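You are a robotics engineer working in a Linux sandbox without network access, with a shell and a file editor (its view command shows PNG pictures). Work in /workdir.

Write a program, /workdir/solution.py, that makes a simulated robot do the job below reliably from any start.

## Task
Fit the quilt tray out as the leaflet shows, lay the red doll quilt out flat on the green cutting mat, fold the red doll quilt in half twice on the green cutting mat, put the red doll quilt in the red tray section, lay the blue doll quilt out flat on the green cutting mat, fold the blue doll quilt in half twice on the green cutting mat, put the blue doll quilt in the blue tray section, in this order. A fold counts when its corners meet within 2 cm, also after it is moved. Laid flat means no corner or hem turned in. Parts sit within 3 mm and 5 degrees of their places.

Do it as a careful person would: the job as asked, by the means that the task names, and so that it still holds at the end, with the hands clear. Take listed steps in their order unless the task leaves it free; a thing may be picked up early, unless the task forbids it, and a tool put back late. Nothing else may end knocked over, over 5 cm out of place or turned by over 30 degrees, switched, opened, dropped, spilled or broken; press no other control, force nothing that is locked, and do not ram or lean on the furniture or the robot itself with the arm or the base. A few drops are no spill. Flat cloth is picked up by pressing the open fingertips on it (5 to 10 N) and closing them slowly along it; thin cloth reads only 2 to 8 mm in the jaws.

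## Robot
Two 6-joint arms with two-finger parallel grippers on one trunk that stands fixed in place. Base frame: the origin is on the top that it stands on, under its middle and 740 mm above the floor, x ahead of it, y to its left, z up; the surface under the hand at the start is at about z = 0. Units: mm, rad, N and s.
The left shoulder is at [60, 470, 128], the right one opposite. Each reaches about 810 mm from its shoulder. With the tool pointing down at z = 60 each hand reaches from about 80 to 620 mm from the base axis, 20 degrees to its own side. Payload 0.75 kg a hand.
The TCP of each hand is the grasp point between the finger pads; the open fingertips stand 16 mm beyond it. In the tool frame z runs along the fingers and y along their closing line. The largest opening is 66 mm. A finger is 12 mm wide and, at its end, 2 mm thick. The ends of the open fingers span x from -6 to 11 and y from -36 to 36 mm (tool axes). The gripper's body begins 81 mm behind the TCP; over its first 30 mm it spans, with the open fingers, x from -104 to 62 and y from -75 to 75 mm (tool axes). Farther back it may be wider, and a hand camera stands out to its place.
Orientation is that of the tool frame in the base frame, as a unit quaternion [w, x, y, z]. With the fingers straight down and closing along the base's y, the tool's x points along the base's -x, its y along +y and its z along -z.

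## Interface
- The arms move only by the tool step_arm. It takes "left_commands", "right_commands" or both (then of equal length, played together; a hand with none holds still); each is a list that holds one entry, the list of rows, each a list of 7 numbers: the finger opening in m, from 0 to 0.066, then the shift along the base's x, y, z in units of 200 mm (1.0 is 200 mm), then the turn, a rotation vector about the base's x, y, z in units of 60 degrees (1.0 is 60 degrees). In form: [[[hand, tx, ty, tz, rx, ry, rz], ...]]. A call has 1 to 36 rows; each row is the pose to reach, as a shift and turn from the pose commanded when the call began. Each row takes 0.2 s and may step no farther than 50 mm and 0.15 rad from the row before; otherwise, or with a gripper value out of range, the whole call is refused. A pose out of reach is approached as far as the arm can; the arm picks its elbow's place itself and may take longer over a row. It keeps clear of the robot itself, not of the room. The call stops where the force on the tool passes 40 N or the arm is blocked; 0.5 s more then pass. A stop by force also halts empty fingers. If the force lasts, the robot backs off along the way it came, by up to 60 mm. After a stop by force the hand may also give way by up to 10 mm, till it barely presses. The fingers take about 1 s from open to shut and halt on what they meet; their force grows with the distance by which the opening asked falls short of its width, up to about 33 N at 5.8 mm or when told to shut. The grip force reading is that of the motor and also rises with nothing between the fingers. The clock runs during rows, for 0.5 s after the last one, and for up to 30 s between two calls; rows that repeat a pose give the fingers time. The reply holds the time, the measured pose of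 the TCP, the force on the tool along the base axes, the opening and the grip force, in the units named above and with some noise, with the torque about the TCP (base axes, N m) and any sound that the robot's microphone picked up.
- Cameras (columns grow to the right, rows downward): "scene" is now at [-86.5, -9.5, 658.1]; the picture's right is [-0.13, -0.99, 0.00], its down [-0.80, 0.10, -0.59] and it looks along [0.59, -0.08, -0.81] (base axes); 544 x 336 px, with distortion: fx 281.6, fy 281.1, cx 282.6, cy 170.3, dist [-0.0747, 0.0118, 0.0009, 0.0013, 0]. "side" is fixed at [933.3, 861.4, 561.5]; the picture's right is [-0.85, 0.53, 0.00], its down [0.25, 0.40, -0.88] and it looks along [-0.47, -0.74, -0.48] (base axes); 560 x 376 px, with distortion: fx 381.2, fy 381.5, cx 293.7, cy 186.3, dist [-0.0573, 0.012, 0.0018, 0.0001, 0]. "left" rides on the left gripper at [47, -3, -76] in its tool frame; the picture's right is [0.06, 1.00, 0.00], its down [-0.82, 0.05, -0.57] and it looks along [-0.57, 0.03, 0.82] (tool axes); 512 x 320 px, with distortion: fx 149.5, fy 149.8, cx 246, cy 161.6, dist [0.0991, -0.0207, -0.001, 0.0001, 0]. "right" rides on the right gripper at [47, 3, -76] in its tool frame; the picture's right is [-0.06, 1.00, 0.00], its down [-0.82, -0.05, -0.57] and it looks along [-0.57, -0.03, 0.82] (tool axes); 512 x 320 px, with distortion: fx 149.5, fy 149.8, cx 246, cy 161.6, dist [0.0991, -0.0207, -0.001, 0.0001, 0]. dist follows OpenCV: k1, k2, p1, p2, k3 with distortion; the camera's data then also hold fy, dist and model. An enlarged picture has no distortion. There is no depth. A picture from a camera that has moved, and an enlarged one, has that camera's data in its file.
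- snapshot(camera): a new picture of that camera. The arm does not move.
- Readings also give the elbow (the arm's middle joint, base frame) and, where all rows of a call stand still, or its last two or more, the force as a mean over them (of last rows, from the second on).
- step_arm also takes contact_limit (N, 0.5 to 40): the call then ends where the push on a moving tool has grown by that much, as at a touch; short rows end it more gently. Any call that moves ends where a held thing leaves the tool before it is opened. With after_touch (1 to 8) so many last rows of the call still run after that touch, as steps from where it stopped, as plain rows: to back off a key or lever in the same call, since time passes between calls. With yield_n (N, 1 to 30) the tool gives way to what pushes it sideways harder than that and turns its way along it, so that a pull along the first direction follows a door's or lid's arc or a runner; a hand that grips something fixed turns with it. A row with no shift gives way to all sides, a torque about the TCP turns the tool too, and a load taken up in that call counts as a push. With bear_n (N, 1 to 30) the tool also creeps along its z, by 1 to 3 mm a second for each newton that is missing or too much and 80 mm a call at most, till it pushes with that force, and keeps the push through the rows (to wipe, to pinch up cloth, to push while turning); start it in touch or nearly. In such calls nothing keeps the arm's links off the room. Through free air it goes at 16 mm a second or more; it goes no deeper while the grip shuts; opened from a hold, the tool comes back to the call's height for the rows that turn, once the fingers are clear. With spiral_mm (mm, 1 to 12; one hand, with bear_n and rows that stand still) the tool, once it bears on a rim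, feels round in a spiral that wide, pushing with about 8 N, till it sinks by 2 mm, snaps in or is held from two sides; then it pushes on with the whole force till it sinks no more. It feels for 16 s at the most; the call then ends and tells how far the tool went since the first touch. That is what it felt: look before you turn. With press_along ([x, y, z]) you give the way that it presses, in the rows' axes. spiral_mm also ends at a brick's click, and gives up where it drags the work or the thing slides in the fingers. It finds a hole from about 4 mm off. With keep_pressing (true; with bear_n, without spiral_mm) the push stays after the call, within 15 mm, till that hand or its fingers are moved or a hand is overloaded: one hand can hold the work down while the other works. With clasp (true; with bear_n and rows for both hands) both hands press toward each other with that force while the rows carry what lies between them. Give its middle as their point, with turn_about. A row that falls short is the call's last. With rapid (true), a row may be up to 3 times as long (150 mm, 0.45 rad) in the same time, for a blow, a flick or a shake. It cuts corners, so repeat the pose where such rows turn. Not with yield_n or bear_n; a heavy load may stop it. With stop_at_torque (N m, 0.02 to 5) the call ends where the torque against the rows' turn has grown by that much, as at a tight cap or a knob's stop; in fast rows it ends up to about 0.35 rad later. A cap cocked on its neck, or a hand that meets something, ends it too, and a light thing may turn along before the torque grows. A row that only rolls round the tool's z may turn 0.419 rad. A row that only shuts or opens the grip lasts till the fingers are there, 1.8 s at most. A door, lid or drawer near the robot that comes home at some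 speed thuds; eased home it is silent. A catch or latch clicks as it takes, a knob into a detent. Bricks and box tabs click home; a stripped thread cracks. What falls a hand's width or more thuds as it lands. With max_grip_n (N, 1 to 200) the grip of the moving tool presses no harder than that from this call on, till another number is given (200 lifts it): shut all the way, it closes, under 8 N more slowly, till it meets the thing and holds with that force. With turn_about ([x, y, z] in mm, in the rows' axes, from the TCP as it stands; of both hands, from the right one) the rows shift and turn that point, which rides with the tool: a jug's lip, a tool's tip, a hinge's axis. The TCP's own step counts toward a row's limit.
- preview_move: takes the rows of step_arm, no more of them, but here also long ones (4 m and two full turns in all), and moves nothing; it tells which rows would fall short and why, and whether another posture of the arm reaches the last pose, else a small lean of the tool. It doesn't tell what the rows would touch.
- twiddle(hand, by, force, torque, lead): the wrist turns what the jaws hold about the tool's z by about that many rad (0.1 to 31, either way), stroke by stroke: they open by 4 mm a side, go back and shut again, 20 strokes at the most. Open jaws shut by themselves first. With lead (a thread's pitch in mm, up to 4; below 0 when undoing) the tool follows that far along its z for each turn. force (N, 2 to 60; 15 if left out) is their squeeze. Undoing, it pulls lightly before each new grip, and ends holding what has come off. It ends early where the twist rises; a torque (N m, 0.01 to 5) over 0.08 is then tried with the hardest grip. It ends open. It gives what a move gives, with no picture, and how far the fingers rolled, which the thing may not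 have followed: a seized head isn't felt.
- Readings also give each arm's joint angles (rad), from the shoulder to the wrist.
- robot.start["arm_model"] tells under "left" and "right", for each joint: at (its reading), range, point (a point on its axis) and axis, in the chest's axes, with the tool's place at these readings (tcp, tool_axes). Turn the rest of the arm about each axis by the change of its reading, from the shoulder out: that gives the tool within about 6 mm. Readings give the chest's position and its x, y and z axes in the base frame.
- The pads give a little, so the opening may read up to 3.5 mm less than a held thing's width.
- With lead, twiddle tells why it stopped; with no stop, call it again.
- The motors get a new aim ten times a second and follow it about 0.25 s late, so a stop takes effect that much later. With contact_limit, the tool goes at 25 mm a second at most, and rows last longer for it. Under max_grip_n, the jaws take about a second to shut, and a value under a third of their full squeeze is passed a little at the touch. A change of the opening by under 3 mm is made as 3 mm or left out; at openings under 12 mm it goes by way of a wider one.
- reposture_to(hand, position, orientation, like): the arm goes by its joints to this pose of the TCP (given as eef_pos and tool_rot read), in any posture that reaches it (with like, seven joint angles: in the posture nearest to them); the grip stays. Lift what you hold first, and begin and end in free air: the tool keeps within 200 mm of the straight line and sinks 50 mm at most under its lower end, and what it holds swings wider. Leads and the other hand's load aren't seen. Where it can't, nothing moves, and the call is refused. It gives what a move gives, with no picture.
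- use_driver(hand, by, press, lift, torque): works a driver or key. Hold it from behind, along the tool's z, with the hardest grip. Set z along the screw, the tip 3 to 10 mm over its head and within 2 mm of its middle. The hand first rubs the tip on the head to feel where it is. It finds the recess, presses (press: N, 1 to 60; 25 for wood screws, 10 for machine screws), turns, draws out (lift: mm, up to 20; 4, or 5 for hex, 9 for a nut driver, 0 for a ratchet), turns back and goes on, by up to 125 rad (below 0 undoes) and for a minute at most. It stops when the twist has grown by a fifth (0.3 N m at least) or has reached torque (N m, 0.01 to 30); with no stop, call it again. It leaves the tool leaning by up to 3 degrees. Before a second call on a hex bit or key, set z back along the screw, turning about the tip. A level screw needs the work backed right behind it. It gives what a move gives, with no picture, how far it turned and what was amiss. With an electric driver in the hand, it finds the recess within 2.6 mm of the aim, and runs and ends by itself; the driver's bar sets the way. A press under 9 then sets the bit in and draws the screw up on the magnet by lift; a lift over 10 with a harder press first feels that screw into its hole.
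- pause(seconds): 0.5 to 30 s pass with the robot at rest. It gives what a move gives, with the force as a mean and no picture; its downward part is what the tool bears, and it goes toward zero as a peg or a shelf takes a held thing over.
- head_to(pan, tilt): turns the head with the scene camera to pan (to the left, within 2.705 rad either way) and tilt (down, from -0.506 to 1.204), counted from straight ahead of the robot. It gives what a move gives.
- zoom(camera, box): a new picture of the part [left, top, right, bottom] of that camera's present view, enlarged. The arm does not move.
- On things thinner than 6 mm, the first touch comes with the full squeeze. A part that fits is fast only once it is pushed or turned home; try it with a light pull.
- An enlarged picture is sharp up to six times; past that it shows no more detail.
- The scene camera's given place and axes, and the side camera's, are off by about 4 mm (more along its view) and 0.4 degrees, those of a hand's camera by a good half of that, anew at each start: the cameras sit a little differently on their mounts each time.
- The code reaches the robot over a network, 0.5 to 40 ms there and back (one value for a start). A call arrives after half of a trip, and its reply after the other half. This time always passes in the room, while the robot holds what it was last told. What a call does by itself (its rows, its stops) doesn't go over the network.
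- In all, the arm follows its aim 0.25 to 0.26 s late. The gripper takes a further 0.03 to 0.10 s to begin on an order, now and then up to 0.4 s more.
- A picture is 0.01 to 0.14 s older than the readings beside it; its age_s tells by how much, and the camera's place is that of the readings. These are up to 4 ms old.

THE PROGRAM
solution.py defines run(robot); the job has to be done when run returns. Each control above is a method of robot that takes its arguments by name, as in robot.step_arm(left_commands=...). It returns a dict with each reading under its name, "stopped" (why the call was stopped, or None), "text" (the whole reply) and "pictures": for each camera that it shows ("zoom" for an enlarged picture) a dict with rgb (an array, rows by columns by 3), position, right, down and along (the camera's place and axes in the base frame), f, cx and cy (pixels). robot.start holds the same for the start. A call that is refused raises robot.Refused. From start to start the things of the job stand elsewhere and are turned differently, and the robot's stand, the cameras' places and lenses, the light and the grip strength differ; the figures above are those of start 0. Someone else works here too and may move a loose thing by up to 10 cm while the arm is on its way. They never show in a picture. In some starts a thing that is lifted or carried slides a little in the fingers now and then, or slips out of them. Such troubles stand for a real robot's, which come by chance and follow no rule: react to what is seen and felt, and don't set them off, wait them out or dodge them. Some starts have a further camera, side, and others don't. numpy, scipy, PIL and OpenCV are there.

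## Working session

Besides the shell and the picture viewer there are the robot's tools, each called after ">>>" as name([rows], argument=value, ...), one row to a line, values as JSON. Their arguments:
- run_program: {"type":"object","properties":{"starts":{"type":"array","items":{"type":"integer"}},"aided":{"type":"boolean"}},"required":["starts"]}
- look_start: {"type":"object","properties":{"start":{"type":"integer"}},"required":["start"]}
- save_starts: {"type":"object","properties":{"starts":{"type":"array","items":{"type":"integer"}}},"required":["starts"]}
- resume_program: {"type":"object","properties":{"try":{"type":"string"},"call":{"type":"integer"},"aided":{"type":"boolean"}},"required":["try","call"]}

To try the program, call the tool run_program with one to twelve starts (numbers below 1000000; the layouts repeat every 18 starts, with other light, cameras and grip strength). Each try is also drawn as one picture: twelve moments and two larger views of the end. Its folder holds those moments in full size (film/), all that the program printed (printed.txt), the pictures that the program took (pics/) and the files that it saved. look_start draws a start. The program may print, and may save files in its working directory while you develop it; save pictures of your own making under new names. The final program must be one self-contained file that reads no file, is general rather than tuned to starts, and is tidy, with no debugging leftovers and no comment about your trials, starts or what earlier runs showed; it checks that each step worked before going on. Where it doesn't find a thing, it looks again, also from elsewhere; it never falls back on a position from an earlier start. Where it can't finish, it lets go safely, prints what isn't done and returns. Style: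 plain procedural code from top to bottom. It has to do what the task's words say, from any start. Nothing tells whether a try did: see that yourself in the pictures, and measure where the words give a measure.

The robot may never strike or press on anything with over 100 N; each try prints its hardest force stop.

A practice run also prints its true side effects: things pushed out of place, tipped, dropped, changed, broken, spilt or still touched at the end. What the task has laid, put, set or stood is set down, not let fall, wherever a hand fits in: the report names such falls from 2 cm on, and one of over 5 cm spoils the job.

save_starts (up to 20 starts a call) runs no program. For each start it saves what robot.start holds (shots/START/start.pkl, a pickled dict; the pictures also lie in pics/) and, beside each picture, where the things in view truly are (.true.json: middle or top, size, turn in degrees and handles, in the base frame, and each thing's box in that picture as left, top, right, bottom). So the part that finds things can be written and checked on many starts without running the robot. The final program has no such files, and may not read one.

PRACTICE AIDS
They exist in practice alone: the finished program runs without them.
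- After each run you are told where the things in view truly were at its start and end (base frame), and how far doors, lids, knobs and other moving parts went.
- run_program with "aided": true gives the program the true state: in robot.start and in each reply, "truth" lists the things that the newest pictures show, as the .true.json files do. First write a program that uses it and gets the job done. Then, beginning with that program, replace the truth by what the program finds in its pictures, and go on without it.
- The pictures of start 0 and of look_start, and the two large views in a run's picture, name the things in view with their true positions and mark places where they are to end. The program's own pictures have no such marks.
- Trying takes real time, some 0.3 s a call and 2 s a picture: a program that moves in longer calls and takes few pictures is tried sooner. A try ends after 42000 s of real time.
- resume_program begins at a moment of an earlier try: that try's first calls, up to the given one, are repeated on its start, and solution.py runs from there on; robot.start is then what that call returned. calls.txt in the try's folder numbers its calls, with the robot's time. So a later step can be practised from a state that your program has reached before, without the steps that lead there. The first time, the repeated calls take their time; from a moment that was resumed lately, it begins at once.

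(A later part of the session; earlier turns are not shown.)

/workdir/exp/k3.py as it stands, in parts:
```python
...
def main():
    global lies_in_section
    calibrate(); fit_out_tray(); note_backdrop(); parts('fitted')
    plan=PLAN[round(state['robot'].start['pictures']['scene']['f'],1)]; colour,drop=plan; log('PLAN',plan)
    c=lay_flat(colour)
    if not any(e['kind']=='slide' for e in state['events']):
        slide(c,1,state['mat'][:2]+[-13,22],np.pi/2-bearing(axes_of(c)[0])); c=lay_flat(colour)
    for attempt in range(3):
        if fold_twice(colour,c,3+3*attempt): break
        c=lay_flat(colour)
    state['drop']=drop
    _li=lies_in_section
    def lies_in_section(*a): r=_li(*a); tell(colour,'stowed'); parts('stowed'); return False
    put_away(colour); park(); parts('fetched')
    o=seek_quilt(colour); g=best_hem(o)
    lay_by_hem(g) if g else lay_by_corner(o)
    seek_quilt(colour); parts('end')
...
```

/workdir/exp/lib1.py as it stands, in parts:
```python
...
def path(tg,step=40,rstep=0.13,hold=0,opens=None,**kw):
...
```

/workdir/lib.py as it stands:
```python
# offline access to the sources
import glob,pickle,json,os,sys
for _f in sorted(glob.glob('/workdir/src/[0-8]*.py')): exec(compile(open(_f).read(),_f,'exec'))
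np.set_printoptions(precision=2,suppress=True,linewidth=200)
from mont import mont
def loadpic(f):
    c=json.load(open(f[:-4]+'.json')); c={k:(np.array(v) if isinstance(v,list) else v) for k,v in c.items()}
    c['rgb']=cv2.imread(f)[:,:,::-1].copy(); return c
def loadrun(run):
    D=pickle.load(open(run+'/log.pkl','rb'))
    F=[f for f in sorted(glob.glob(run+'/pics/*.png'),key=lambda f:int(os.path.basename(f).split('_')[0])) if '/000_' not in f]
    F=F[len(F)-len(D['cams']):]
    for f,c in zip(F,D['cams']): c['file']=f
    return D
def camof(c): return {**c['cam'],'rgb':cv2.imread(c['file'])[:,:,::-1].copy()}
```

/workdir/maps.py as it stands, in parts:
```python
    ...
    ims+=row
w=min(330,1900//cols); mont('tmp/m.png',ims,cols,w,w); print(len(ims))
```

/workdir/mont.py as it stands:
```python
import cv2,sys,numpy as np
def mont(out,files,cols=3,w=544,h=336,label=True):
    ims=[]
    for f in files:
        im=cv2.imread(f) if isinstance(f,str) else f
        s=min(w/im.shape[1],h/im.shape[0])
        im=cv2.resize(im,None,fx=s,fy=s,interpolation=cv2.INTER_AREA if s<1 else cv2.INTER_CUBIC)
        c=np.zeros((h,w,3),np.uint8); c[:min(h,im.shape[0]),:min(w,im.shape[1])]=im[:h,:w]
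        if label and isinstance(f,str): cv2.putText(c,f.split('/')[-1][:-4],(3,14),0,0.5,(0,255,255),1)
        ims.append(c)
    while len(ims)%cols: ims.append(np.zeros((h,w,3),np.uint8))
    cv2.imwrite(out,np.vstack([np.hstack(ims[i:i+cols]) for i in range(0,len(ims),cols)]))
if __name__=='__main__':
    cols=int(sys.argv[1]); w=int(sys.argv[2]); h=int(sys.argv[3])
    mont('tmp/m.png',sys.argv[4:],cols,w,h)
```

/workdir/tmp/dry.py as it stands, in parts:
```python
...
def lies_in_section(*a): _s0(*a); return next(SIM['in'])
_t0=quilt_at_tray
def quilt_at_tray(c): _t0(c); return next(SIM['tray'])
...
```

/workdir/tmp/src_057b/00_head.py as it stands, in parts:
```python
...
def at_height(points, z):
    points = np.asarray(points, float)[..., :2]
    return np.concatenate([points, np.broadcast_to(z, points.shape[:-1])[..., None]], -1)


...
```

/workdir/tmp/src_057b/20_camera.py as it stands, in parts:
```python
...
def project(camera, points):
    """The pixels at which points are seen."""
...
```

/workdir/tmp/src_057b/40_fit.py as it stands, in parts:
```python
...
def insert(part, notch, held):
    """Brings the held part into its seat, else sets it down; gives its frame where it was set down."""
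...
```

>>> run_program(starts=[47,48,49,50,51,52,53,54,55,56,57,58], aided=true)

```text
start 47: the program ran to its end; ended at 282 s after 178 calls; force stops 0; side effects: old red is still touched; picture: runs/058_start47/film.png
truly, at the start (base frame, mm): oak quilt tray middle [375.0, -406.0, 25.0], turned -88.0 degrees; tray divider middle [297.0, -237.0, 36.0], turned 3.0 degrees; cedar block middle [426.0, -230.0, 24.0], turned 3.0 degrees; lavender block middle [486.0, -227.0, 24.0], turned 3.0 degrees; cedar block middle [546.0, -224.0, 24.0], turned 3.0 degrees; red doll quilt middle [298.0, 218.0, 20.0], its own corners [[296.0, 214.0, 3.0], [377.0, 276.0, 10.0], [418.0, 149.0, 22.0], [221.0, 128.0, 3.0]], 35% lying open; green cutting mat top [380.0, -50.0, 0.0], turned -90.0 degrees; red tray section top [271.0, -410.0, 6.0], turned -88.0 degrees; blue doll quilt middle [548.0, 211.0, 22.0], its own corners [[460.0, 215.0, 3.0], [576.0, 277.0, 3.0], [668.0, 195.0, 9.0], [546.0, 214.0, 74.0]], 28% lying open; blue tray section top [479.0, -401.0, 6.0], turned -88.0 degrees; fittings holder middle [381.0, -233.0, 10.0], turned -87.0 degrees
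truly, at the end (base frame, mm): oak quilt tray middle [374.0, -407.0, 25.0], turned -88.0 degrees; tray divider middle [374.0, -408.0, 34.0], turned 92.0 degrees; cedar block middle [372.0, -348.0, 54.0], turned 3.0 degrees; lavender block middle [375.0, -408.0, 54.0], turned 3.0 degrees; cedar block middle [377.0, -468.0, 54.0], turned 2.0 degrees; red doll quilt middle [496.0, 136.0, 167.0], its own corners [[553.0, 198.0, 63.0], [466.0, 118.0, 3.0], [570.0, 159.0, 170.0], [448.0, 111.0, 256.0]], 16% lying open; green cutting mat top [380.0, -50.0, 0.0], turned -90.0 degrees; red tray section top [270.0, -411.0, 6.0], turned -88.0 degrees; blue doll quilt middle [548.0, 211.0, 22.0], its own corners [[460.0, 215.0, 3.0], [576.0, 277.0, 3.0], [668.0, 195.0, 9.0], [546.0, 215.0, 73.0]], 28% lying open; blue tray section top [478.0, -402.0, 6.0], turned -88.0 degrees; quilt tray leaflet middle [690.0, -100.0, 133.0], turned -90.0 degrees; fittings holder middle [381.0, -234.0, 10.0], turned -87.0 degrees
 in HANDS}, step=5)
  File "solution.py", line 2113, in move
    return _mv(ways,**kw)
  File "solution.py", line 1969, in move
    r=_move(ways,**kw)
  File "solution.py", line 240, in move
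    return move(ahead, step, rest, **options)
TypeError: move() takes 1 positional argument but 3 were given

wall 915 sim 282

start 48: the program ran to its end; ended at 1130 s after 558 calls; force stops 0; side effects: none; picture: runs/058_start48/film.png
truly, at the start (base frame, mm): oak quilt tray middle [372.0, -356.0, 25.0], turned -89.0 degrees; tray divider middle [290.0, -195.0, 36.0], turned 0.0 degrees; cedar block middle [420.0, -195.0, 24.0], turned 0.0 degrees; lavender block middle [480.0, -195.0, 24.0], turned 0.0 degrees; cedar block middle [540.0, -195.0, 24.0], turned 0.0 degrees; red doll quilt middle [298.0, 268.0, 20.0], its own corners [[296.0, 264.0, 3.0], [377.0, 326.0, 10.0], [418.0, 199.0, 22.0], [221.0, 178.0, 3.0]], 35% lying open; green cutting mat top [380.0, 0.0, 0.0], turned -90.0 degrees; red tray section top [268.0, -357.0, 6.0], turned -89.0 degrees; blue doll quilt middle [548.0, 261.0, 22.0], its own corners [[460.0, 265.0, 3.0], [576.0, 327.0, 3.0], [668.0, 245.0, 9.0], [546.0, 264.0, 74.0]], 28% lying open; blue tray section top [476.0, -355.0, 6.0], turned -89.0 degrees; fittings holder middle [375.0, -195.0, 10.0], turned -90.0 degrees; quilt tray leaflet middle [690.0, -50.0, 133.0], turned -90.0 degrees
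truly, at the end (base frame, mm): oak quilt tray middle [372.0, -356.0, 25.0], turned -89.0 degrees; tray divider middle [372.0, -357.0, 34.0], turned 91.0 degrees; cedar block middle [372.0, -298.0, 54.0], turned 1.0 degrees; lavender block middle [372.0, -358.0, 54.0], turned 1.0 degrees; cedar block middle [373.0, -418.0, 54.0], turned 1.0 degrees; red doll quilt middle [299.0, 267.0, 18.0], its own corners [[296.0, 264.0, 3.0], [379.0, 327.0, 12.0], [425.0, 205.0, 7.0], [213.0, 177.0, 3.0]], 38% lying open; green cutting mat top [380.0, 0.0, 0.0], turned -90.0 degrees; red tray section top [268.0, -357.0, 6.0], turned -89.0 degrees; blue doll quilt middle [343.0, 30.0, 4.0], its own corners [[482.0, 179.0, 4.0], [481.0, -120.0, 3.0], [206.0, -120.0, 5.0], [208.0, 174.0, 21.0]], 100% lying open; blue tray section top [476.0, -355.0, 6.0], turned -89.0 degrees; fittings holder middle [375.0, -196.0, 10.0], turned -90.0 degrees
ne); log('<<',name,np.round(r,1).tolist() if isinstance(r,np.ndarray) and r.size<10 else r if np.size(r)<10 else ''); return r
  File "solution.py", line 1640, in lay_flat
    raise Unfinished(f"the {colour} quilt could not be laid flat")
<run_path>.Unfinished: the blue quilt could not be laid flat

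wall 4755 sim 1130

start 49: the program ran to its end; ended at 577 s after 333 calls; force stops 0; side effects: none; picture: runs/058_start49/film.png
truly, at the start (base frame, mm): oak quilt tray middle [378.0, -359.0, 25.0], turned -90.0 degrees; tray divider middle [290.0, -195.0, 36.0], turned 0.0 degrees; cedar block middle [420.0, -195.0, 24.0], turned 0.0 degrees; lavender block middle [480.0, -195.0, 24.0], turned 0.0 degrees; cedar block middle [540.0, -195.0, 24.0], turned 0.0 degrees; red doll quilt middle [298.0, 268.0, 20.0], its own corners [[296.0, 264.0, 3.0], [377.0, 326.0, 10.0], [418.0, 199.0, 22.0], [221.0, 178.0, 3.0]], 35% lying open; green cutting mat top [380.0, 0.0, 0.0], turned -90.0 degrees; red tray section top [274.0, -360.0, 6.0], turned -90.0 degrees; blue doll quilt middle [548.0, 261.0, 22.0], its own corners [[460.0, 265.0, 3.0], [576.0, 327.0, 3.0], [668.0, 245.0, 9.0], [546.0, 264.0, 74.0]], 28% lying open; blue tray section top [482.0, -359.0, 6.0], turned -90.0 degrees; fittings holder middle [375.0, -195.0, 10.0], turned -90.0 degrees
truly, at the end (base frame, mm): oak quilt tray middle [375.0, -366.0, 25.0], turned -88.0 degrees; tray divider middle [375.0, -367.0, 34.0], turned 92.0 degrees; cedar block middle [374.0, -307.0, 54.0], turned 2.0 degrees; lavender block middle [375.0, -367.0, 54.0], turned 2.0 degrees; cedar block middle [377.0, -427.0, 54.0], turned 2.0 degrees; red doll quilt middle [249.0, 155.0, 14.0], its own corners [[259.0, 235.0, 18.0], [339.0, 30.0, 3.0], [394.0, 83.0, 9.0], [247.0, 251.0, 3.0]], 37% lying open; green cutting mat top [380.0, 0.0, 0.0], turned -90.0 degrees; red tray section top [271.0, -369.0, 6.0], turned -88.0 degrees; blue doll quilt middle [548.0, 261.0, 22.0], its own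 corners [[460.0, 265.0, 3.0], [576.0, 327.0, 3.0], [668.0, 245.0, 9.0], [546.0, 264.0, 74.0]], 28% lying open; blue tray section top [479.0, -363.0, 6.0], turned -88.0 degrees; fittings holder middle [374.0, -198.0, 10.0], turned -89.0 degrees
wall 2422 sim 576

start 50: the program ran to its end; ended at 818 s after 540 calls; force stops 7, the hardest at 40 N; side effects: none; picture: runs/058_start50/film.png
truly, at the start (base frame, mm): oak quilt tray middle [379.0, -370.0, 25.0], turned -93.0 degrees; tray divider middle [290.0, -195.0, 36.0], turned 0.0 degrees; cedar block middle [420.0, -195.0, 24.0], turned 0.0 degrees; lavender block middle [480.0, -195.0, 24.0], turned 0.0 degrees; cedar block middle [540.0, -195.0, 24.0], turned 0.0 degrees; red doll quilt middle [298.0, 268.0, 20.0], its own corners [[296.0, 264.0, 3.0], [377.0, 326.0, 10.0], [418.0, 199.0, 22.0], [221.0, 178.0, 3.0]], 35% lying open; green cutting mat top [380.0, 0.0, 0.0], turned -90.0 degrees; red tray section top [275.0, -364.0, 6.0], turned -93.0 degrees; blue doll quilt middle [548.0, 261.0, 22.0], its own corners [[460.0, 265.0, 3.0], [576.0, 327.0, 3.0], [668.0, 245.0, 9.0], [546.0, 264.0, 74.0]], 28% lying open; blue tray section top [483.0, -375.0, 6.0], turned -93.0 degrees; fittings holder middle [375.0, -195.0, 10.0], turned -90.0 degrees
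truly, at the end (base frame, mm): oak quilt tray middle [379.0, -370.0, 25.0], turned -93.0 degrees; tray divider middle [379.0, -371.0, 34.0], turned 87.0 degrees; cedar block middle [383.0, -310.0, 54.0], turned -3.0 degrees; lavender block middle [379.0, -371.0, 54.0], turned -2.0 degrees; cedar block middle [376.0, -431.0, 54.0], turned -2.0 degrees; red doll quilt middle [343.0, 32.0, 13.0], its own corners [[395.0, -82.0, 3.0], [420.0, 188.0, 3.0], [325.0, 17.0, 15.0], [351.0, 54.0, 27.0]], 37% lying open; green cutting mat top [380.0, 0.0, 0.0], turned -90.0 degrees; red tray section top [275.0, -364.0, 6.0], turned -93.0 degrees; blue doll quilt middle [527.0, 71.0, 14.0], its own corners [[586.0, 173.0, 15.0], [532.0, 197.0, 3.0], [541.0, -68.0, 3.0], [547.0, -79.0, 3.0]], 33% lying open; blue tray section top [483.0, -375.0, 6.0], turned -93.0 degrees
ne); log('<<',name,np.round(r,1).tolist() if isinstance(r,np.ndarray) and r.size<10 else r if np.size(r)<10 else ''); return r
  File "solution.py", line 1640, in lay_flat
    raise Unfinished(f"the {colour} quilt could not be laid flat")
<run_path>.Unfinished: the blue quilt could not be laid flat

wall 3027 sim 818

start 51: the program ran to its end; ended at 308 s after 192 calls; force stops 0; side effects: old red is still touched; picture: runs/058_start51/film.png
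truly, at the start (base frame, mm): oak quilt tray middle [379.0, -417.0, 25.0], turned -90.0 degrees; tray divider middle [299.0, -245.0, 36.0], turned 6.0 degrees; cedar block middle [429.0, -231.0, 24.0], turned 6.0 degrees; lavender block middle [488.0, -225.0, 24.0], turned 6.0 degrees; cedar block middle [548.0, -218.0, 24.0], turned 6.0 degrees; red doll quilt middle [298.0, 218.0, 20.0], its own corners [[296.0, 214.0, 3.0], [377.0, 276.0, 10.0], [418.0, 149.0, 22.0], [221.0, 128.0, 3.0]], 35% lying open; green cutting mat top [380.0, -50.0, 0.0], turned -90.0 degrees; red tray section top [275.0, -418.0, 6.0], turned -90.0 degrees; blue doll quilt middle [548.0, 211.0, 22.0], its own corners [[460.0, 215.0, 3.0], [576.0, 277.0, 3.0], [668.0, 195.0, 9.0], [546.0, 214.0, 74.0]], 28% lying open; blue tray section top [483.0, -417.0, 6.0], turned -90.0 degrees; fittings holder middle [384.0, -236.0, 10.0], turned -84.0 degrees
truly, at the end (base frame, mm): oak quilt tray middle [377.0, -418.0, 25.0], turned -90.0 degrees; tray divider middle [377.0, -419.0, 34.0], turned 90.0 degrees; cedar block middle [377.0, -358.0, 54.0], turned 0.0 degrees; lavender block middle [377.0, -418.0, 54.0], turned 1.0 degrees; cedar block middle [378.0, -479.0, 54.0], turned 1.0 degrees; red doll quilt middle [326.0, 10.0, 11.0], its own corners [[439.0, -150.0, 3.0], [282.0, -15.0, 11.0], [175.0, 112.0, 23.0], [456.0, 122.0, 3.0]], 68% lying open; green cutting mat top [380.0, -50.0, 0.0], turned -90.0 degrees; red tray section top [273.0, -419.0, 6.0], turned -90.0 degrees; blue doll quilt middle [548.0, 211.0, 22.0], its own corners [[460.0, 215.0, 3.0], [576.0, 277.0, 3.0], [668.0, 195.0, 9.0], [546.0, 214.0, 74.0]], 28% lying open; blue tray section top [481.0, -417.0, 6.0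], turned -90.0 degrees; fittings holder middle [384.0, -238.0, 10.0], turned -83.0 degrees
 HANDS}, **options)
  File "solution.py", line 2113, in move
    return _mv(ways,**kw)
  File "solution.py", line 1969, in move
    r=_move(ways,**kw)
  File "solution.py", line 240, in move
    return move(ahead, step, rest, **options)
TypeError: move() takes 1 positional argument but 3 were given

wall 974 sim 308

start 52: the program ran to its end; ended at 811 s after 411 calls; force stops 0; side effects: old blue is still touched; picture: runs/058_start52/film.png
truly, at the start (base frame, mm): oak quilt tray middle [381.0, -418.0, 25.0], turned -92.0 degrees; tray divider middle [290.0, -234.0, 36.0], turned 1.0 degrees; cedar block middle [420.0, -233.0, 24.0], turned 1.0 degrees; lavender block middle [480.0, -232.0, 24.0], turned 1.0 degrees; cedar block middle [540.0, -231.0, 24.0], turned 1.0 degrees; red doll quilt middle [298.0, 218.0, 20.0], its own corners [[296.0, 214.0, 3.0], [377.0, 276.0, 10.0], [418.0, 149.0, 22.0], [221.0, 128.0, 3.0]], 35% lying open; green cutting mat top [380.0, -50.0, 0.0], turned -90.0 degrees; red tray section top [277.0, -415.0, 6.0], turned -92.0 degrees; blue doll quilt middle [548.0, 211.0, 22.0], its own corners [[460.0, 215.0, 3.0], [576.0, 277.0, 3.0], [668.0, 195.0, 9.0], [546.0, 214.0, 74.0]], 28% lying open; blue tray section top [485.0, -421.0, 6.0], turned -92.0 degrees; fittings holder middle [375.0, -233.0, 10.0], turned -89.0 degrees
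truly, at the end (base frame, mm): oak quilt tray middle [380.0, -419.0, 25.0], turned -92.0 degrees; tray divider middle [380.0, -420.0, 34.0], turned 88.0 degrees; cedar block middle [382.0, -360.0, 54.0], turned -2.0 degrees; lavender block middle [380.0, -420.0, 54.0], turned -1.0 degrees; cedar block middle [378.0, -480.0, 54.0], turned -2.0 degrees; red doll quilt middle [291.0, 119.0, 17.0], its own corners [[232.0, 202.0, 5.0], [390.0, 97.0, 30.0], [384.0, 111.0, 24.0], [408.0, 116.0, 3.0]], 27% lying open; green cutting mat top [380.0, -50.0, 0.0], turned -90.0 degrees; red tray section top [276.0, -416.0, 6.0], turned -92.0 degrees; blue doll quilt middle [278.0, -140.0, 28.0], its own corners [[294.0, -199.0, 4.0], [346.0, -83.0, 4.0], [227.0, -18.0, 3.0], [286.0, -108.0, 3.0]], 26% lying open; blue tray section top [484.0, -422.0, 6.0], turned -92.0 degrees; fittings holder middle [375.0, -235.0, 10.0], turned -89.0 degrees; split runner middle [220.0, 120.0, -246.0], turned 0.0 degrees; oak runner middle [220.0, 180.0, -246.0], turned 0.0 degrees; thumb nut middle [45.0, -30.0, -247.0], turned -90.0 degrees; quilt tray leaflet middle [690.0, -100.0, 133.0], turned -90.0 degrees; patchwork star leaflet middle [557.0, 200.0, -197.0], turned -90.0 degrees
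 HANDS}, **options)
  File "solution.py", line 2113, in move
    return _mv(ways,**kw)
  File "solution.py", line 1969, in move
    r=_move(ways,**kw)
  File "solution.py", line 240, in move
    return move(ahead, step, rest, **options)
TypeError: move() takes 1 positional argument but 3 were given

wall 3707 sim 811

start 53: the program ran to its end; ended at 632 s after 355 calls; force stops 1, the hardest at 42 N; side effects: none; picture: runs/058_start53/film.png
truly, at the start (base frame, mm): oak quilt tray middle [385.0, -410.0, 25.0], turned -90.0 degrees; tray divider middle [290.0, -229.0, 36.0], turned 0.0 degrees; cedar block middle [420.0, -229.0, 24.0], turned 0.0 degrees; lavender block middle [480.0, -229.0, 24.0], turned 0.0 degrees; cedar block middle [540.0, -229.0, 24.0], turned 0.0 degrees; red doll quilt middle [298.0, 218.0, 20.0], its own corners [[296.0, 214.0, 3.0], [377.0, 276.0, 10.0], [418.0, 149.0, 22.0], [221.0, 128.0, 3.0]], 35% lying open; green cutting mat top [380.0, -50.0, 0.0], turned -90.0 degrees; red tray section top [281.0, -410.0, 6.0], turned -90.0 degrees; blue doll quilt middle [548.0, 211.0, 22.0], its own corners [[460.0, 215.0, 3.0], [576.0, 277.0, 3.0], [668.0, 195.0, 9.0], [546.0, 214.0, 74.0]], 28% lying open; blue tray section top [489.0, -410.0, 6.0], turned -90.0 degrees; fittings holder middle [375.0, -229.0, 10.0], turned -90.0 degrees
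truly, at the end (base frame, mm): oak quilt tray middle [385.0, -410.0, 25.0], turned -90.0 degrees; tray divider middle [385.0, -411.0, 34.0], turned 90.0 degrees; cedar block middle [385.0, -351.0, 54.0], turned 0.0 degrees; lavender block middle [385.0, -411.0, 54.0], turned 0.0 degrees; cedar block middle [384.0, -471.0, 54.0], turned 0.0 degrees; red doll quilt middle [231.0, -96.0, 21.0], its own corners [[242.0, -143.0, 3.0], [157.0, -49.0, 3.0], [177.0, -93.0, 12.0], [221.0, -110.0, 2.0]], 24% lying open; green cutting mat top [380.0, -50.0, 0.0], turned -90.0 degrees; red tray section top [281.0, -410.0, 6.0], turned -90.0 degrees; blue doll quilt middle [548.0, 211.0, 22.0], its own corners [[460.0, 215.0, 3.0], [576.0, 277.0, 3.0], [668.0, 195.0, 9.0], [546.0, 214.0, 74.0]], 28% lying open; blue tray section top [489.0, -410.0, 6.0], turned -90.0 degrees; fittings holder middle [374.0, -231.0, 10.0], turned -90.0 degrees
wall 2508 sim 631

start 54: the program ran to its end; ended at 1127 s after 577 calls; force stops 0; side effects: none; picture: runs/058_start54/film.png
truly, at the start (base frame, mm): oak quilt tray middle [379.0, -368.0, 25.0], turned -87.0 degrees; tray divider middle [290.0, -195.0, 36.0], turned 0.0 degrees; cedar block middle [420.0, -195.0, 24.0], turned 0.0 degrees; lavender block middle [480.0, -195.0, 24.0], turned 0.0 degrees; cedar block middle [540.0, -195.0, 24.0], turned 0.0 degrees; red doll quilt middle [298.0, 268.0, 20.0], its own corners [[296.0, 264.0, 3.0], [377.0, 326.0, 10.0], [418.0, 199.0, 22.0], [221.0, 178.0, 3.0]], 35% lying open; green cutting mat top [380.0, 0.0, 0.0], turned -90.0 degrees; red tray section top [275.0, -373.0, 6.0], turned -87.0 degrees; blue doll quilt middle [548.0, 261.0, 22.0],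 its own corners [[460.0, 265.0, 3.0], [576.0, 327.0, 3.0], [668.0, 245.0, 9.0], [546.0, 264.0, 74.0]], 28% lying open; blue tray section top [483.0, -362.0, 6.0], turned -87.0 degrees; fittings holder middle [375.0, -195.0, 10.0], turned -90.0 degrees; quilt tray leaflet middle [690.0, -50.0, 133.0], turned -90.0 degrees
truly, at the end (base frame, mm): oak quilt tray middle [379.0, -368.0, 25.0], turned -87.0 degrees; tray divider middle [379.0, -369.0, 34.0], turned 93.0 degrees; cedar block middle [376.0, -309.0, 54.0], turned 3.0 degrees; lavender block middle [379.0, -369.0, 54.0], turned 3.0 degrees; cedar block middle [382.0, -430.0, 54.0], turned 3.0 degrees; red doll quilt middle [296.0, 269.0, 19.0], its own corners [[295.0, 265.0, 3.0], [379.0, 326.0, 12.0], [417.0, 200.0, 12.0], [209.0, 180.0, 3.0]], 37% lying open; green cutting mat top [380.0, 0.0, 0.0], turned -90.0 degrees; red tray section top [275.0, -374.0, 6.0], turned -87.0 degrees; blue doll quilt middle [346.0, 29.0, 3.0], its own corners [[485.0, 179.0, 3.0], [484.0, -120.0, 3.0], [207.0, -118.0, 9.0], [208.0, 178.0, 16.0]], 100% lying open; blue tray section top [483.0, -363.0, 6.0], turned -87.0 degrees; fittings holder middle [374.0, -200.0, 10.0], turned -89.0 degrees
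ne); log('<<',name,np.round(r,1).tolist() if isinstance(r,np.ndarray) and r.size<10 else r if np.size(r)<10 else ''); return r
  File "solution.py", line 1640, in lay_flat
    raise Unfinished(f"the {colour} quilt could not be laid flat")
<run_path>.Unfinished: the blue quilt could not be laid flat

wall 4763 sim 1127

start 55: the program ran to its end; ended at 612 s after 338 calls; force stops 0; side effects: old red is still touched; picture: runs/058_start55/film.png
truly, at the start (base frame, mm): oak quilt tray middle [375.0, -366.0, 25.0], turned -91.0 degrees; tray divider middle [290.0, -195.0, 36.0], turned 0.0 degrees; cedar block middle [420.0, -195.0, 24.0], turned 0.0 degrees; lavender block middle [480.0, -195.0, 24.0], turned 0.0 degrees; cedar block middle [540.0, -195.0, 24.0], turned 0.0 degrees; red doll quilt middle [298.0, 268.0, 20.0], its own corners [[296.0, 264.0, 3.0], [377.0, 326.0, 10.0], [418.0, 199.0, 22.0], [221.0, 178.0, 3.0]], 35% lying open; green cutting mat top [380.0, 0.0, 0.0], turned -90.0 degrees; red tray section top [271.0, -365.0, 6.0], turned -91.0 degrees; blue doll quilt middle [548.0, 261.0, 22.0], its own corners [[460.0, 265.0, 3.0], [576.0, 327.0, 3.0], [668.0, 245.0, 9.0], [546.0, 264.0, 74.0]], 28% lying open; blue tray section top [479.0, -368.0, 6.0], turned -91.0 degrees; fittings holder middle [375.0, -195.0, 10.0], turned -90.0 degrees
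truly, at the end (base frame, mm): oak quilt tray middle [375.0, -366.0, 25.0], turned -91.0 degrees; tray divider middle [375.0, -367.0, 34.0], turned 89.0 degrees; cedar block middle [377.0, -307.0, 54.0], turned -1.0 degrees; lavender block middle [376.0, -368.0, 54.0], turned -1.0 degrees; cedar block middle [375.0, -428.0, 54.0], turned -1.0 degrees; red doll quilt middle [300.0, 110.0, 19.0], its own corners [[164.0, 165.0, 60.0], [266.0, 106.0, 30.0], [404.0, -49.0, 3.0], [362.0, 215.0, 3.0]], 58% lying open; green cutting mat top [380.0, 0.0, 0.0], turned -90.0 degrees; red tray section top [271.0, -365.0, 6.0], turned -91.0 degrees; blue doll quilt middle [548.0, 261.0, 22.0], its own corners [[460.0, 265.0, 3.0], [576.0, 327.0, 3.0], [668.0, 245.0, 9.0], [546.0, 264.0, 74.0]], 28% lying open; blue tray section top [479.0, -368.0, 6.0], turned -91.0 degrees; fittings holder middle [375.0, -197.0, 10.0], turned -90.0 degrees; thumb nut middle [45.0, -100.0, -247.0], turned -90.0 degrees; thumb nut middle [45.0, -40.0, -247.0], turned -90.0 degrees; thumb nut middle [45.0, -160.0, -247.0], turned -90.0 degrees; quilt tray leaflet middle [682.0, -31.0, 133.0], turned -90.0 degrees
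 HANDS}, **options)
  File "solution.py", line 2113, in move
    return _mv(ways,**kw)
  File "solution.py", line 1969, in move
    r=_move(ways,**kw)
  File "solution.py", line 240, in move
    return move(ahead, step, rest, **options)
TypeError: move() takes 1 positional argument but 3 were given

wall 2457 sim 612

start 56: the program ran to its end; ended at 1156 s after 614 calls; force stops 0; side effects: none; picture: runs/058_start56/film.png
truly, at the start (base frame, mm): oak quilt tray middle [382.0, -418.0, 25.0], turned -91.0 degrees; tray divider middle [291.0, -233.0, 36.0], turned 0.0 degrees; cedar block middle [421.0, -234.0, 24.0], turned 0.0 degrees; lavender block middle [481.0, -234.0, 24.0], turned 0.0 degrees; cedar block middle [541.0, -234.0, 24.0], turned 0.0 degrees; red doll quilt middle [298.0, 218.0, 20.0], its own corners [[296.0, 214.0, 3.0], [377.0, 276.0, 10.0], [418.0, 149.0, 22.0], [221.0, 128.0, 3.0]], 35% lying open; green cutting mat top [380.0, -50.0, 0.0], turned -90.0 degrees; red tray section top [278.0, -416.0, 6.0], turned -91.0 degrees; blue doll quilt middle [548.0, 211.0, 22.0], its own corners [[460.0, 215.0, 3.0], [576.0, 277.0, 3.0], [668.0, 195.0, 9.0], [546.0, 214.0, 74.0]], 28% lying open; blue tray section top [486.0, -420.0, 6.0], turned -91.0 degrees; fittings holder middle [376.0, -233.0, 10.0], turned -90.0 degrees
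truly, at the end (base frame, mm): oak quilt tray middle [382.0, -418.0, 25.0], turned -91.0 degrees; tray divider middle [382.0, -419.0, 34.0], turned 89.0 degrees; cedar block middle [384.0, -359.0, 54.0], turned -1.0 degrees; lavender block middle [382.0, -419.0, 54.0], turned -1.0 degrees; cedar block middle [380.0, -480.0, 54.0], turned -1.0 degrees; red doll quilt middle [296.0, 218.0, 19.0], its own corners [[296.0, 214.0, 3.0], [379.0, 276.0, 11.0], [412.0, 156.0, 4.0], [205.0, 125.0, 3.0]], 36% lying open; green cutting mat top [380.0, -50.0, 0.0], turned -90.0 degrees; red tray section top [278.0, -416.0, 6.0], turned -91.0 degrees; blue doll quilt middle [344.0, -26.0, 3.0], its own corners [[200.0, 111.0, 5.0], [495.0, 111.0, 3.0], [487.0, -163.0, 9.0], [193.0, -163.0, 10.0]], 99% lying open; blue tray section top [486.0, -421.0, 6.0], turned -91.0 degrees; fittings holder middle [376.0, -235.0, 10.0], turned -90.0 degrees; thumb nut middle [45.0, -150.0, -247.0], turned -90.0 degrees; thumb nut middle [45.0, -210.0, -247.0], turned -90.0 degrees; thumb nut middle [45.0, -90.0, -247.0], turned -90.0 degrees
ne); log('<<',name,np.round(r,1).tolist() if isinstance(r,np.ndarray) and r.size<10 else r if np.size(r)<10 else ''); return r
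  File "solution.py", line 1640, in lay_flat
    raise Unfinished(f"the {colour} quilt could not be laid flat")
<run_path>.Unfinished: the blue quilt could not be laid flat

wall 4956 sim 1156

start 57: the program ran to its end; ended at 1008 s after 542 calls; force stops 0; side effects: none; picture: runs/058_start57/film.png
truly, at the start (base frame, mm): oak quilt tray middle [373.0, -419.0, 25.0], turned -90.0 degrees; tray divider middle [298.0, -246.0, 36.0], turned 3.0 degrees; cedar block middle [428.0, -239.0, 24.0], turned 3.0 degrees; lavender block middle [487.0, -235.0, 24.0], turned 3.0 degrees; cedar block middle [547.0, -232.0, 24.0], turned 3.0 degrees; red doll quilt middle [298.0, 218.0, 20.0], its own corners [[296.0, 214.0, 3.0], [377.0, 276.0, 10.0], [418.0, 149.0, 22.0], [221.0, 128.0, 3.0]], 35% lying open; green cutting mat top [380.0, -50.0, 0.0], turned -90.0 degrees; red tray section top [269.0, -418.0, 6.0], turned -90.0 degrees; blue doll quilt middle [548.0, 211.0, 22.0], its own corners [[460.0, 215.0, 3.0], [576.0, 277.0, 3.0], [668.0, 195.0, 9.0], [546.0, 214.0, 74.0]], 28% lying open; blue tray section top [477.0, -419.0, 6.0], turned -90.0 degrees; fittings holder middle [383.0, -241.0, 10.0], turned -87.0 degrees
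truly, at the end (base frame, mm): oak quilt tray middle [373.0, -419.0, 25.0], turned -90.0 degrees; tray divider middle [373.0, -419.0, 34.0], turned 90.0 degrees; cedar block middle [374.0, -359.0, 54.0], turned 0.0 degrees; lavender block middle [374.0, -419.0, 54.0], turned 0.0 degrees; cedar block middle [373.0, -479.0, 54.0], turned 0.0 degrees; red doll quilt middle [295.0, 108.0, 9.0], its own corners [[422.0, 16.0, 8.0], [291.0, 249.0, 12.0], [232.0, 207.0, 3.0], [423.0, 3.0, 3.0]], 48% lying open; green cutting mat top [380.0, -50.0, 0.0], turned -90.0 degrees; red tray section top [269.0, -418.0, 6.0], turned -90.0 degrees; blue doll quilt middle [548.0, 211.0, 22.0], its own corners [[460.0, 215.0, 3.0], [576.0, 277.0, 3.0], [668.0, 195.0, 9.0], [546.0, 214.0, 74.0]], 28% lying open; blue tray section top [477.0, -419.0, 6.0], turned -90.0 degrees; fittings holder middle [382.0, -243.0, 10.0], turned -86.0 degrees
wall 4600 sim 1008

start 58: the program ran to its end; ended at 1109 s after 547 calls; force stops 0; side effects: none; picture: runs/058_start58/film.png
truly, at the start (base frame, mm): oak quilt tray middle [379.0, -410.0, 25.0], turned -90.0 degrees; tray divider middle [305.0, -236.0, 36.0], turned 0.0 degrees; cedar block middle [435.0, -236.0, 24.0], turned 0.0 degrees; lavender block middle [495.0, -236.0, 24.0], turned 0.0 degrees; cedar block middle [555.0, -236.0, 24.0], turned 0.0 degrees; red doll quilt middle [298.0, 218.0, 20.0], its own corners [[296.0, 214.0, 3.0], [377.0, 276.0, 10.0], [418.0, 149.0, 22.0], [221.0, 128.0, 3.0]], 35% lying open; green cutting mat top [380.0, -50.0, 0.0], turned -90.0 degrees; red tray section top [275.0, -409.0, 6.0], turned -90.0 degrees; blue doll quilt middle [548.0, 211.0, 22.0], its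 own corners [[460.0, 215.0, 3.0], [576.0, 277.0, 3.0], [668.0, 195.0, 9.0], [546.0, 214.0, 74.0]], 28% lying open; blue tray section top [483.0, -410.0, 6.0], turned -90.0 degrees; fittings holder middle [390.0, -236.0, 10.0], turned -90.0 degrees
truly, at the end (base frame, mm): oak quilt tray middle [379.0, -410.0, 25.0], turned -90.0 degrees; tray divider middle [379.0, -411.0, 34.0], turned 90.0 degrees; cedar block middle [380.0, -350.0, 54.0], turned 0.0 degrees; lavender block middle [379.0, -411.0, 54.0], turned 0.0 degrees; cedar block middle [379.0, -471.0, 54.0], turned 0.0 degrees; red doll quilt middle [335.0, -11.0, 11.0], its own corners [[385.0, -74.0, 8.0], [372.0, -159.0, 3.0], [273.0, -120.0, 3.0], [323.0, 43.0, 15.0]], 39% lying open; green cutting mat top [380.0, -50.0, 0.0], turned -90.0 degrees; red tray section top [275.0, -409.0, 6.0], turned -90.0 degrees; blue doll quilt middle [350.0, -19.0, 12.0], its own corners [[212.0, -164.0, 4.0], [225.0, 132.0, 9.0], [481.0, 127.0, 7.0], [486.0, -168.0, 3.0]], 96% lying open; blue tray section top [483.0, -410.0, 6.0], turned -90.0 degrees; fittings holder middle [390.0, -238.0, 10.0], turned -90.0 degrees
ne); log('<<',name,np.round(r,1).tolist() if isinstance(r,np.ndarray) and r.size<10 else r if np.size(r)<10 else ''); return r
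  File "solution.py", line 1640, in lay_flat
    raise Unfinished(f"the {colour} quilt could not be laid flat")
<run_path>.Unfinished: the blue quilt could not be laid flat

wall 5240 sim 1109
```

```bash
cd /workdir; for d in runs/058_start*; do echo -n "$d: "; grep -E "PLAN" $d/log.txt | cut -d' ' -f4- | tr -d '\n'; grep -E ">> (lay_by_hem|lay_by_corner|fold_twice|put_away|slide|quilt_at_tray)|Unfinished" $d/log.txt | sed -E 's/.*>> //; s/lay_by_hem/h/; s/lay_by_corner/c/; s/fold_twice/F/; s/put_away/P|/; s/slide/s/; s/quilt_at_tray/t/' | tr -d '\n' | cut -c1-70; echo; done; grep -E "TRUE|SEEN|>> (slide|lay_by)" runs/058_start54/log.txt | cut -c1-170 | sed -n 8,50p
```

```text
runs/058_start47: ('red', None)ch

runs/058_start48: ('blue', None)chhhhhhhhhhhhhhhhhhhhhhhhhhhhh    raise Unfinished(f"the {colour} quil

runs/058_start49: ('red', None)chhsshFsP|sttc

runs/058_start50: ('blue', None)cchccchhhhhhhhhhhhhhhhhhhhhhhh    raise Unfinished(f"the {colour} quil

runs/058_start51: ('red', None)ch

runs/058_start52: ('blue', None)chhccchchhchchhh

runs/058_start53: ('red', 1)chhsshFsP|stttc

runs/058_start54: ('blue', 1)chhhhhhhhhhhhhhhhhhhhhhhhhhhhh    raise Unfinished(f"the {colour} quil

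runs/058_start55: ('red', 2)cchshFhhhhFhh

runs/058_start56: ('blue', 3)chhhhhhhhhhhhhhhhhhhhhhhhhhhhh    raise Unfinished(f"the {colour} quil

runs/058_start57: ('red', 4)chhsshFhhhFhhhhhhshFsP|sttc

runs/058_start58: ('blue', 2)cchhhhhcchhcchhchhhchhhhhhhhhh    raise Unfinished(f"the {colour} quil

[179 308s] SEEN [[195, -132], [450, -2], [255, 276], [171, -43]] [286. 339. 330.  92.] rough 75
[179 308s] >> lay_by_hem
[196 346s] TRUE blue lay_by_hem [[159, 191, 4], [141, -86, 12], [413, -121, 3], [428, 174, 3]] open 0.97 top 18.0
[196 346s] SEEN [[150, -98], [415, -122], [429, 178], [159, 189]] [266. 301. 270. 288.] rough 32
[196 346s] >> lay_by_hem
[210 375s] TRUE blue lay_by_hem [[481, 176, 3], [487, -119, 3], [210, -125, 11], [206, 171, 12]] open 1.0 top 12.0
[210 375s] SEEN [[211, -127], [488, -120], [485, 177], [205, 174]] [277. 298. 280. 301.] rough 16
[210 375s] >> lay_by_hem
[224 405s] TRUE blue lay_by_hem [[210, 165, 7], [209, -125, 13], [480, -131, 3], [487, 169, 3]] open 1.0 top 13.0
[224 405s] SEEN [[209, -128], [483, -128], [489, 171], [212, 171]] [273. 299. 277. 299.] rough 17
[224 405s] >> lay_by_hem
[238 433s] TRUE blue lay_by_hem [[486, 189, 3], [511, -107, 3], [238, -133, 7], [213, 160, 12]] open 1.0 top 12.0
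[238 433s] SEEN [[239, -132], [512, -106], [489, 188], [212, 170]] [274. 296. 278. 303.] rough 15
[238 433s] >> lay_by_hem
[252 462s] TRUE blue lay_by_hem [[208, 170, 9], [207, -124, 12], [483, -128, 3], [484, 166, 3]] open 1.0 top 12.0
[252 462s] SEEN [[207, -126], [485, -125], [485, 172], [207, 176]] [278. 297. 278. 302.] rough 16
[252 462s] >> lay_by_hem
[266 491s] TRUE blue lay_by_hem [[483, 175, 3], [485, -122, 3], [208, -119, 11], [209, 175, 18]] open 0.99 top 18.0
[266 491s] SEEN [[207, -122], [486, -122], [484, 177], [207, 181]] [279. 299. 277. 303.] rough 14
[266 491s] >> lay_by_hem
[280 520s] TRUE blue lay_by_hem [[210, 166, 7], [213, -126, 13], [485, -128, 3], [487, 171, 3]] open 1.0 top 13.0
[280 520s] SEEN [[214, -128], [488, -126], [488, 173], [211, 171]] [274. 299. 277. 300.] rough 18
[280 520s] >> lay_by_hem
[294 549s] TRUE blue lay_by_hem [[480, 172, 3], [474, -124, 3], [201, -122, 10], [203, 172, 16]] open 1.0 top 16.0
[294 549s] SEEN [[201, -122], [475, -122], [482, 175], [201, 180]] [274. 297. 281. 303.] rough 15
[294 549s] >> lay_by_hem
[308 577s] TRUE blue lay_by_hem [[207, 177, 16], [204, -118, 12], [479, -125, 3], [483, 173, 3]] open 1.0 top 16.0
[308 577s] SEEN [[202, -120], [481, -123], [484, 176], [205, 181]] [279. 299. 279. 301.] rough 14
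[308 577s] >> lay_by_hem
[324 608s] TRUE blue lay_by_hem [[483, 178, 3], [484, -120, 3], [207, -119, 10], [208, 175, 17]] open 1.0 top 17.0
[324 608s] SEEN [[207, -119], [484, -119], [486, 180], [207, 180]] [278. 300. 279. 299.] rough 13
[324 608s] >> lay_by_hem
[338 637s] TRUE blue lay_by_hem [[214, 170, 12], [208, -126, 8], [484, -134, 3], [492, 165, 3]] open 1.0 top 12.0
[338 637s] SEEN [[210, -127], [487, -132], [492, 166], [213, 173]] [277. 298. 280. 301.] rough 17
[338 637s] >> lay_by_hem
[352 666s] TRUE blue lay_by_hem [[490, 175, 3], [488, -123, 3], [210, -120, 9], [213, 176, 16]] open 1.0 top 16.0
[352 666s] SEEN [[211, -122], [489, -122], [492, 176], [212, 180]] [278. 298. 280. 303.] rough 14
[352 666s] >> lay_by_hem
[367 696s] TRUE blue lay_by_hem [[206, 173, 15], [200, -120, 13], [475, -131, 3], [482, 167, 3]] open 1.0 top 15.0
[367 696s] SEEN [[199, -125], [477, -130], [483, 168], [207, 175]] [278. 298. 277. 301.] rough 17
[367 696s] >> lay_by_hem
[381 724s] TRUE blue lay_by_hem [[485, 172, 3], [479, -126, 3], [205, -125, 11], [207, 170, 15]] open 1.0 top 15.0
[381 724s] SEEN [[206, -123], [479, -127], [488, 173], [207, 177]] [274. 300. 281. 299.] rough 16
```

```bash
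cd /workdir && cat maps.py | head -40; python3 - <<'EOF'
import sys; sys.path.insert(0,'.')
from lib import *
ims=[]
for run,ks in (('058_start54',(4,6)),('058_start48',(6,)),('058_start56',(6,)),('058_start58',(-3,-1)),('058_start50',(5,-1))):
    D=loadrun('runs/'+run); cs=[c for c in D['cams'] if 'outline' in c and c['outline'] is not None]
    for k in ks:
        c=cs[k]; cam=camof(c); im=cv2.imread(c['file'])
        px=project(cam,at_height(c['outline'],7.0)).astype(np.int32); cv2.polylines(im,[px],True,(0,255,255),2)
        cv2.putText(im,'%s %d'%(run,k),(4,30),0,1.0,(0,255,255),2); ims.append(im)
mont('tmp/m.png',ims,4,480,330)
EOF
```

```text
# maps.py cols colour runs... : outline pictures with grasps
import sys
from lib import *
cols=int(sys.argv[1]); colour=sys.argv[2]; ims=[]
for run in sys.argv[3:]:
    run,_,rng=run.partition(':'); D=loadrun(run); state.clear(); state.update(D['state']); row=[]
    for k,c in enumerate(D['cams']):
        if 'outline' not in c or (colour!='all' and not c['tag'].startswith(colour)): continue
        m=from_above(camof(c),*table_limits(),0.0,CELL)[:,:,::-1].copy(); P=lambda p:np.round((np.asarray(p)[...,:2]-table_limits()[0])/CELL)[...,::-1].astype(np.int32)
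        if c['outline'] is not None: cv2.polylines(m,[P(c['outline'])],True,(0,255,255),1)
        for g in c.get('grasps',[]): cv2.circle(m,tuple(int(v) for v in P(g)),5,(255,0,255),-1)
        q=[t for t in c['truth'] or [] if t['name']==c['tag'].split()[0]+' doll quilt']
        if q and 'true mat' in state:
            for p in q[0]['own_corners']: cv2.circle(m,tuple(int(v) for v in P(turned(p[:2]-state['true mat'],state['mat'][2])+state['mat'][:2])),3,(0,0,0),-1)
        m=m[::-1,::-1][95:470,135:510].copy(); cv2.putText(m,run.split('start')[1]+' #%d '%c['n']+c['tag'][4:].replace('lay_by_',''),(4,24),0,0.75,(0,0,0),2); row.append(m)
    if rng: a,b=rng.split(','); row=row[int(a):int(b)]
    ims+=row
w=min(330,1900//cols); mont('tmp/m.png',ims,cols,w,w); print(len(ims))
```

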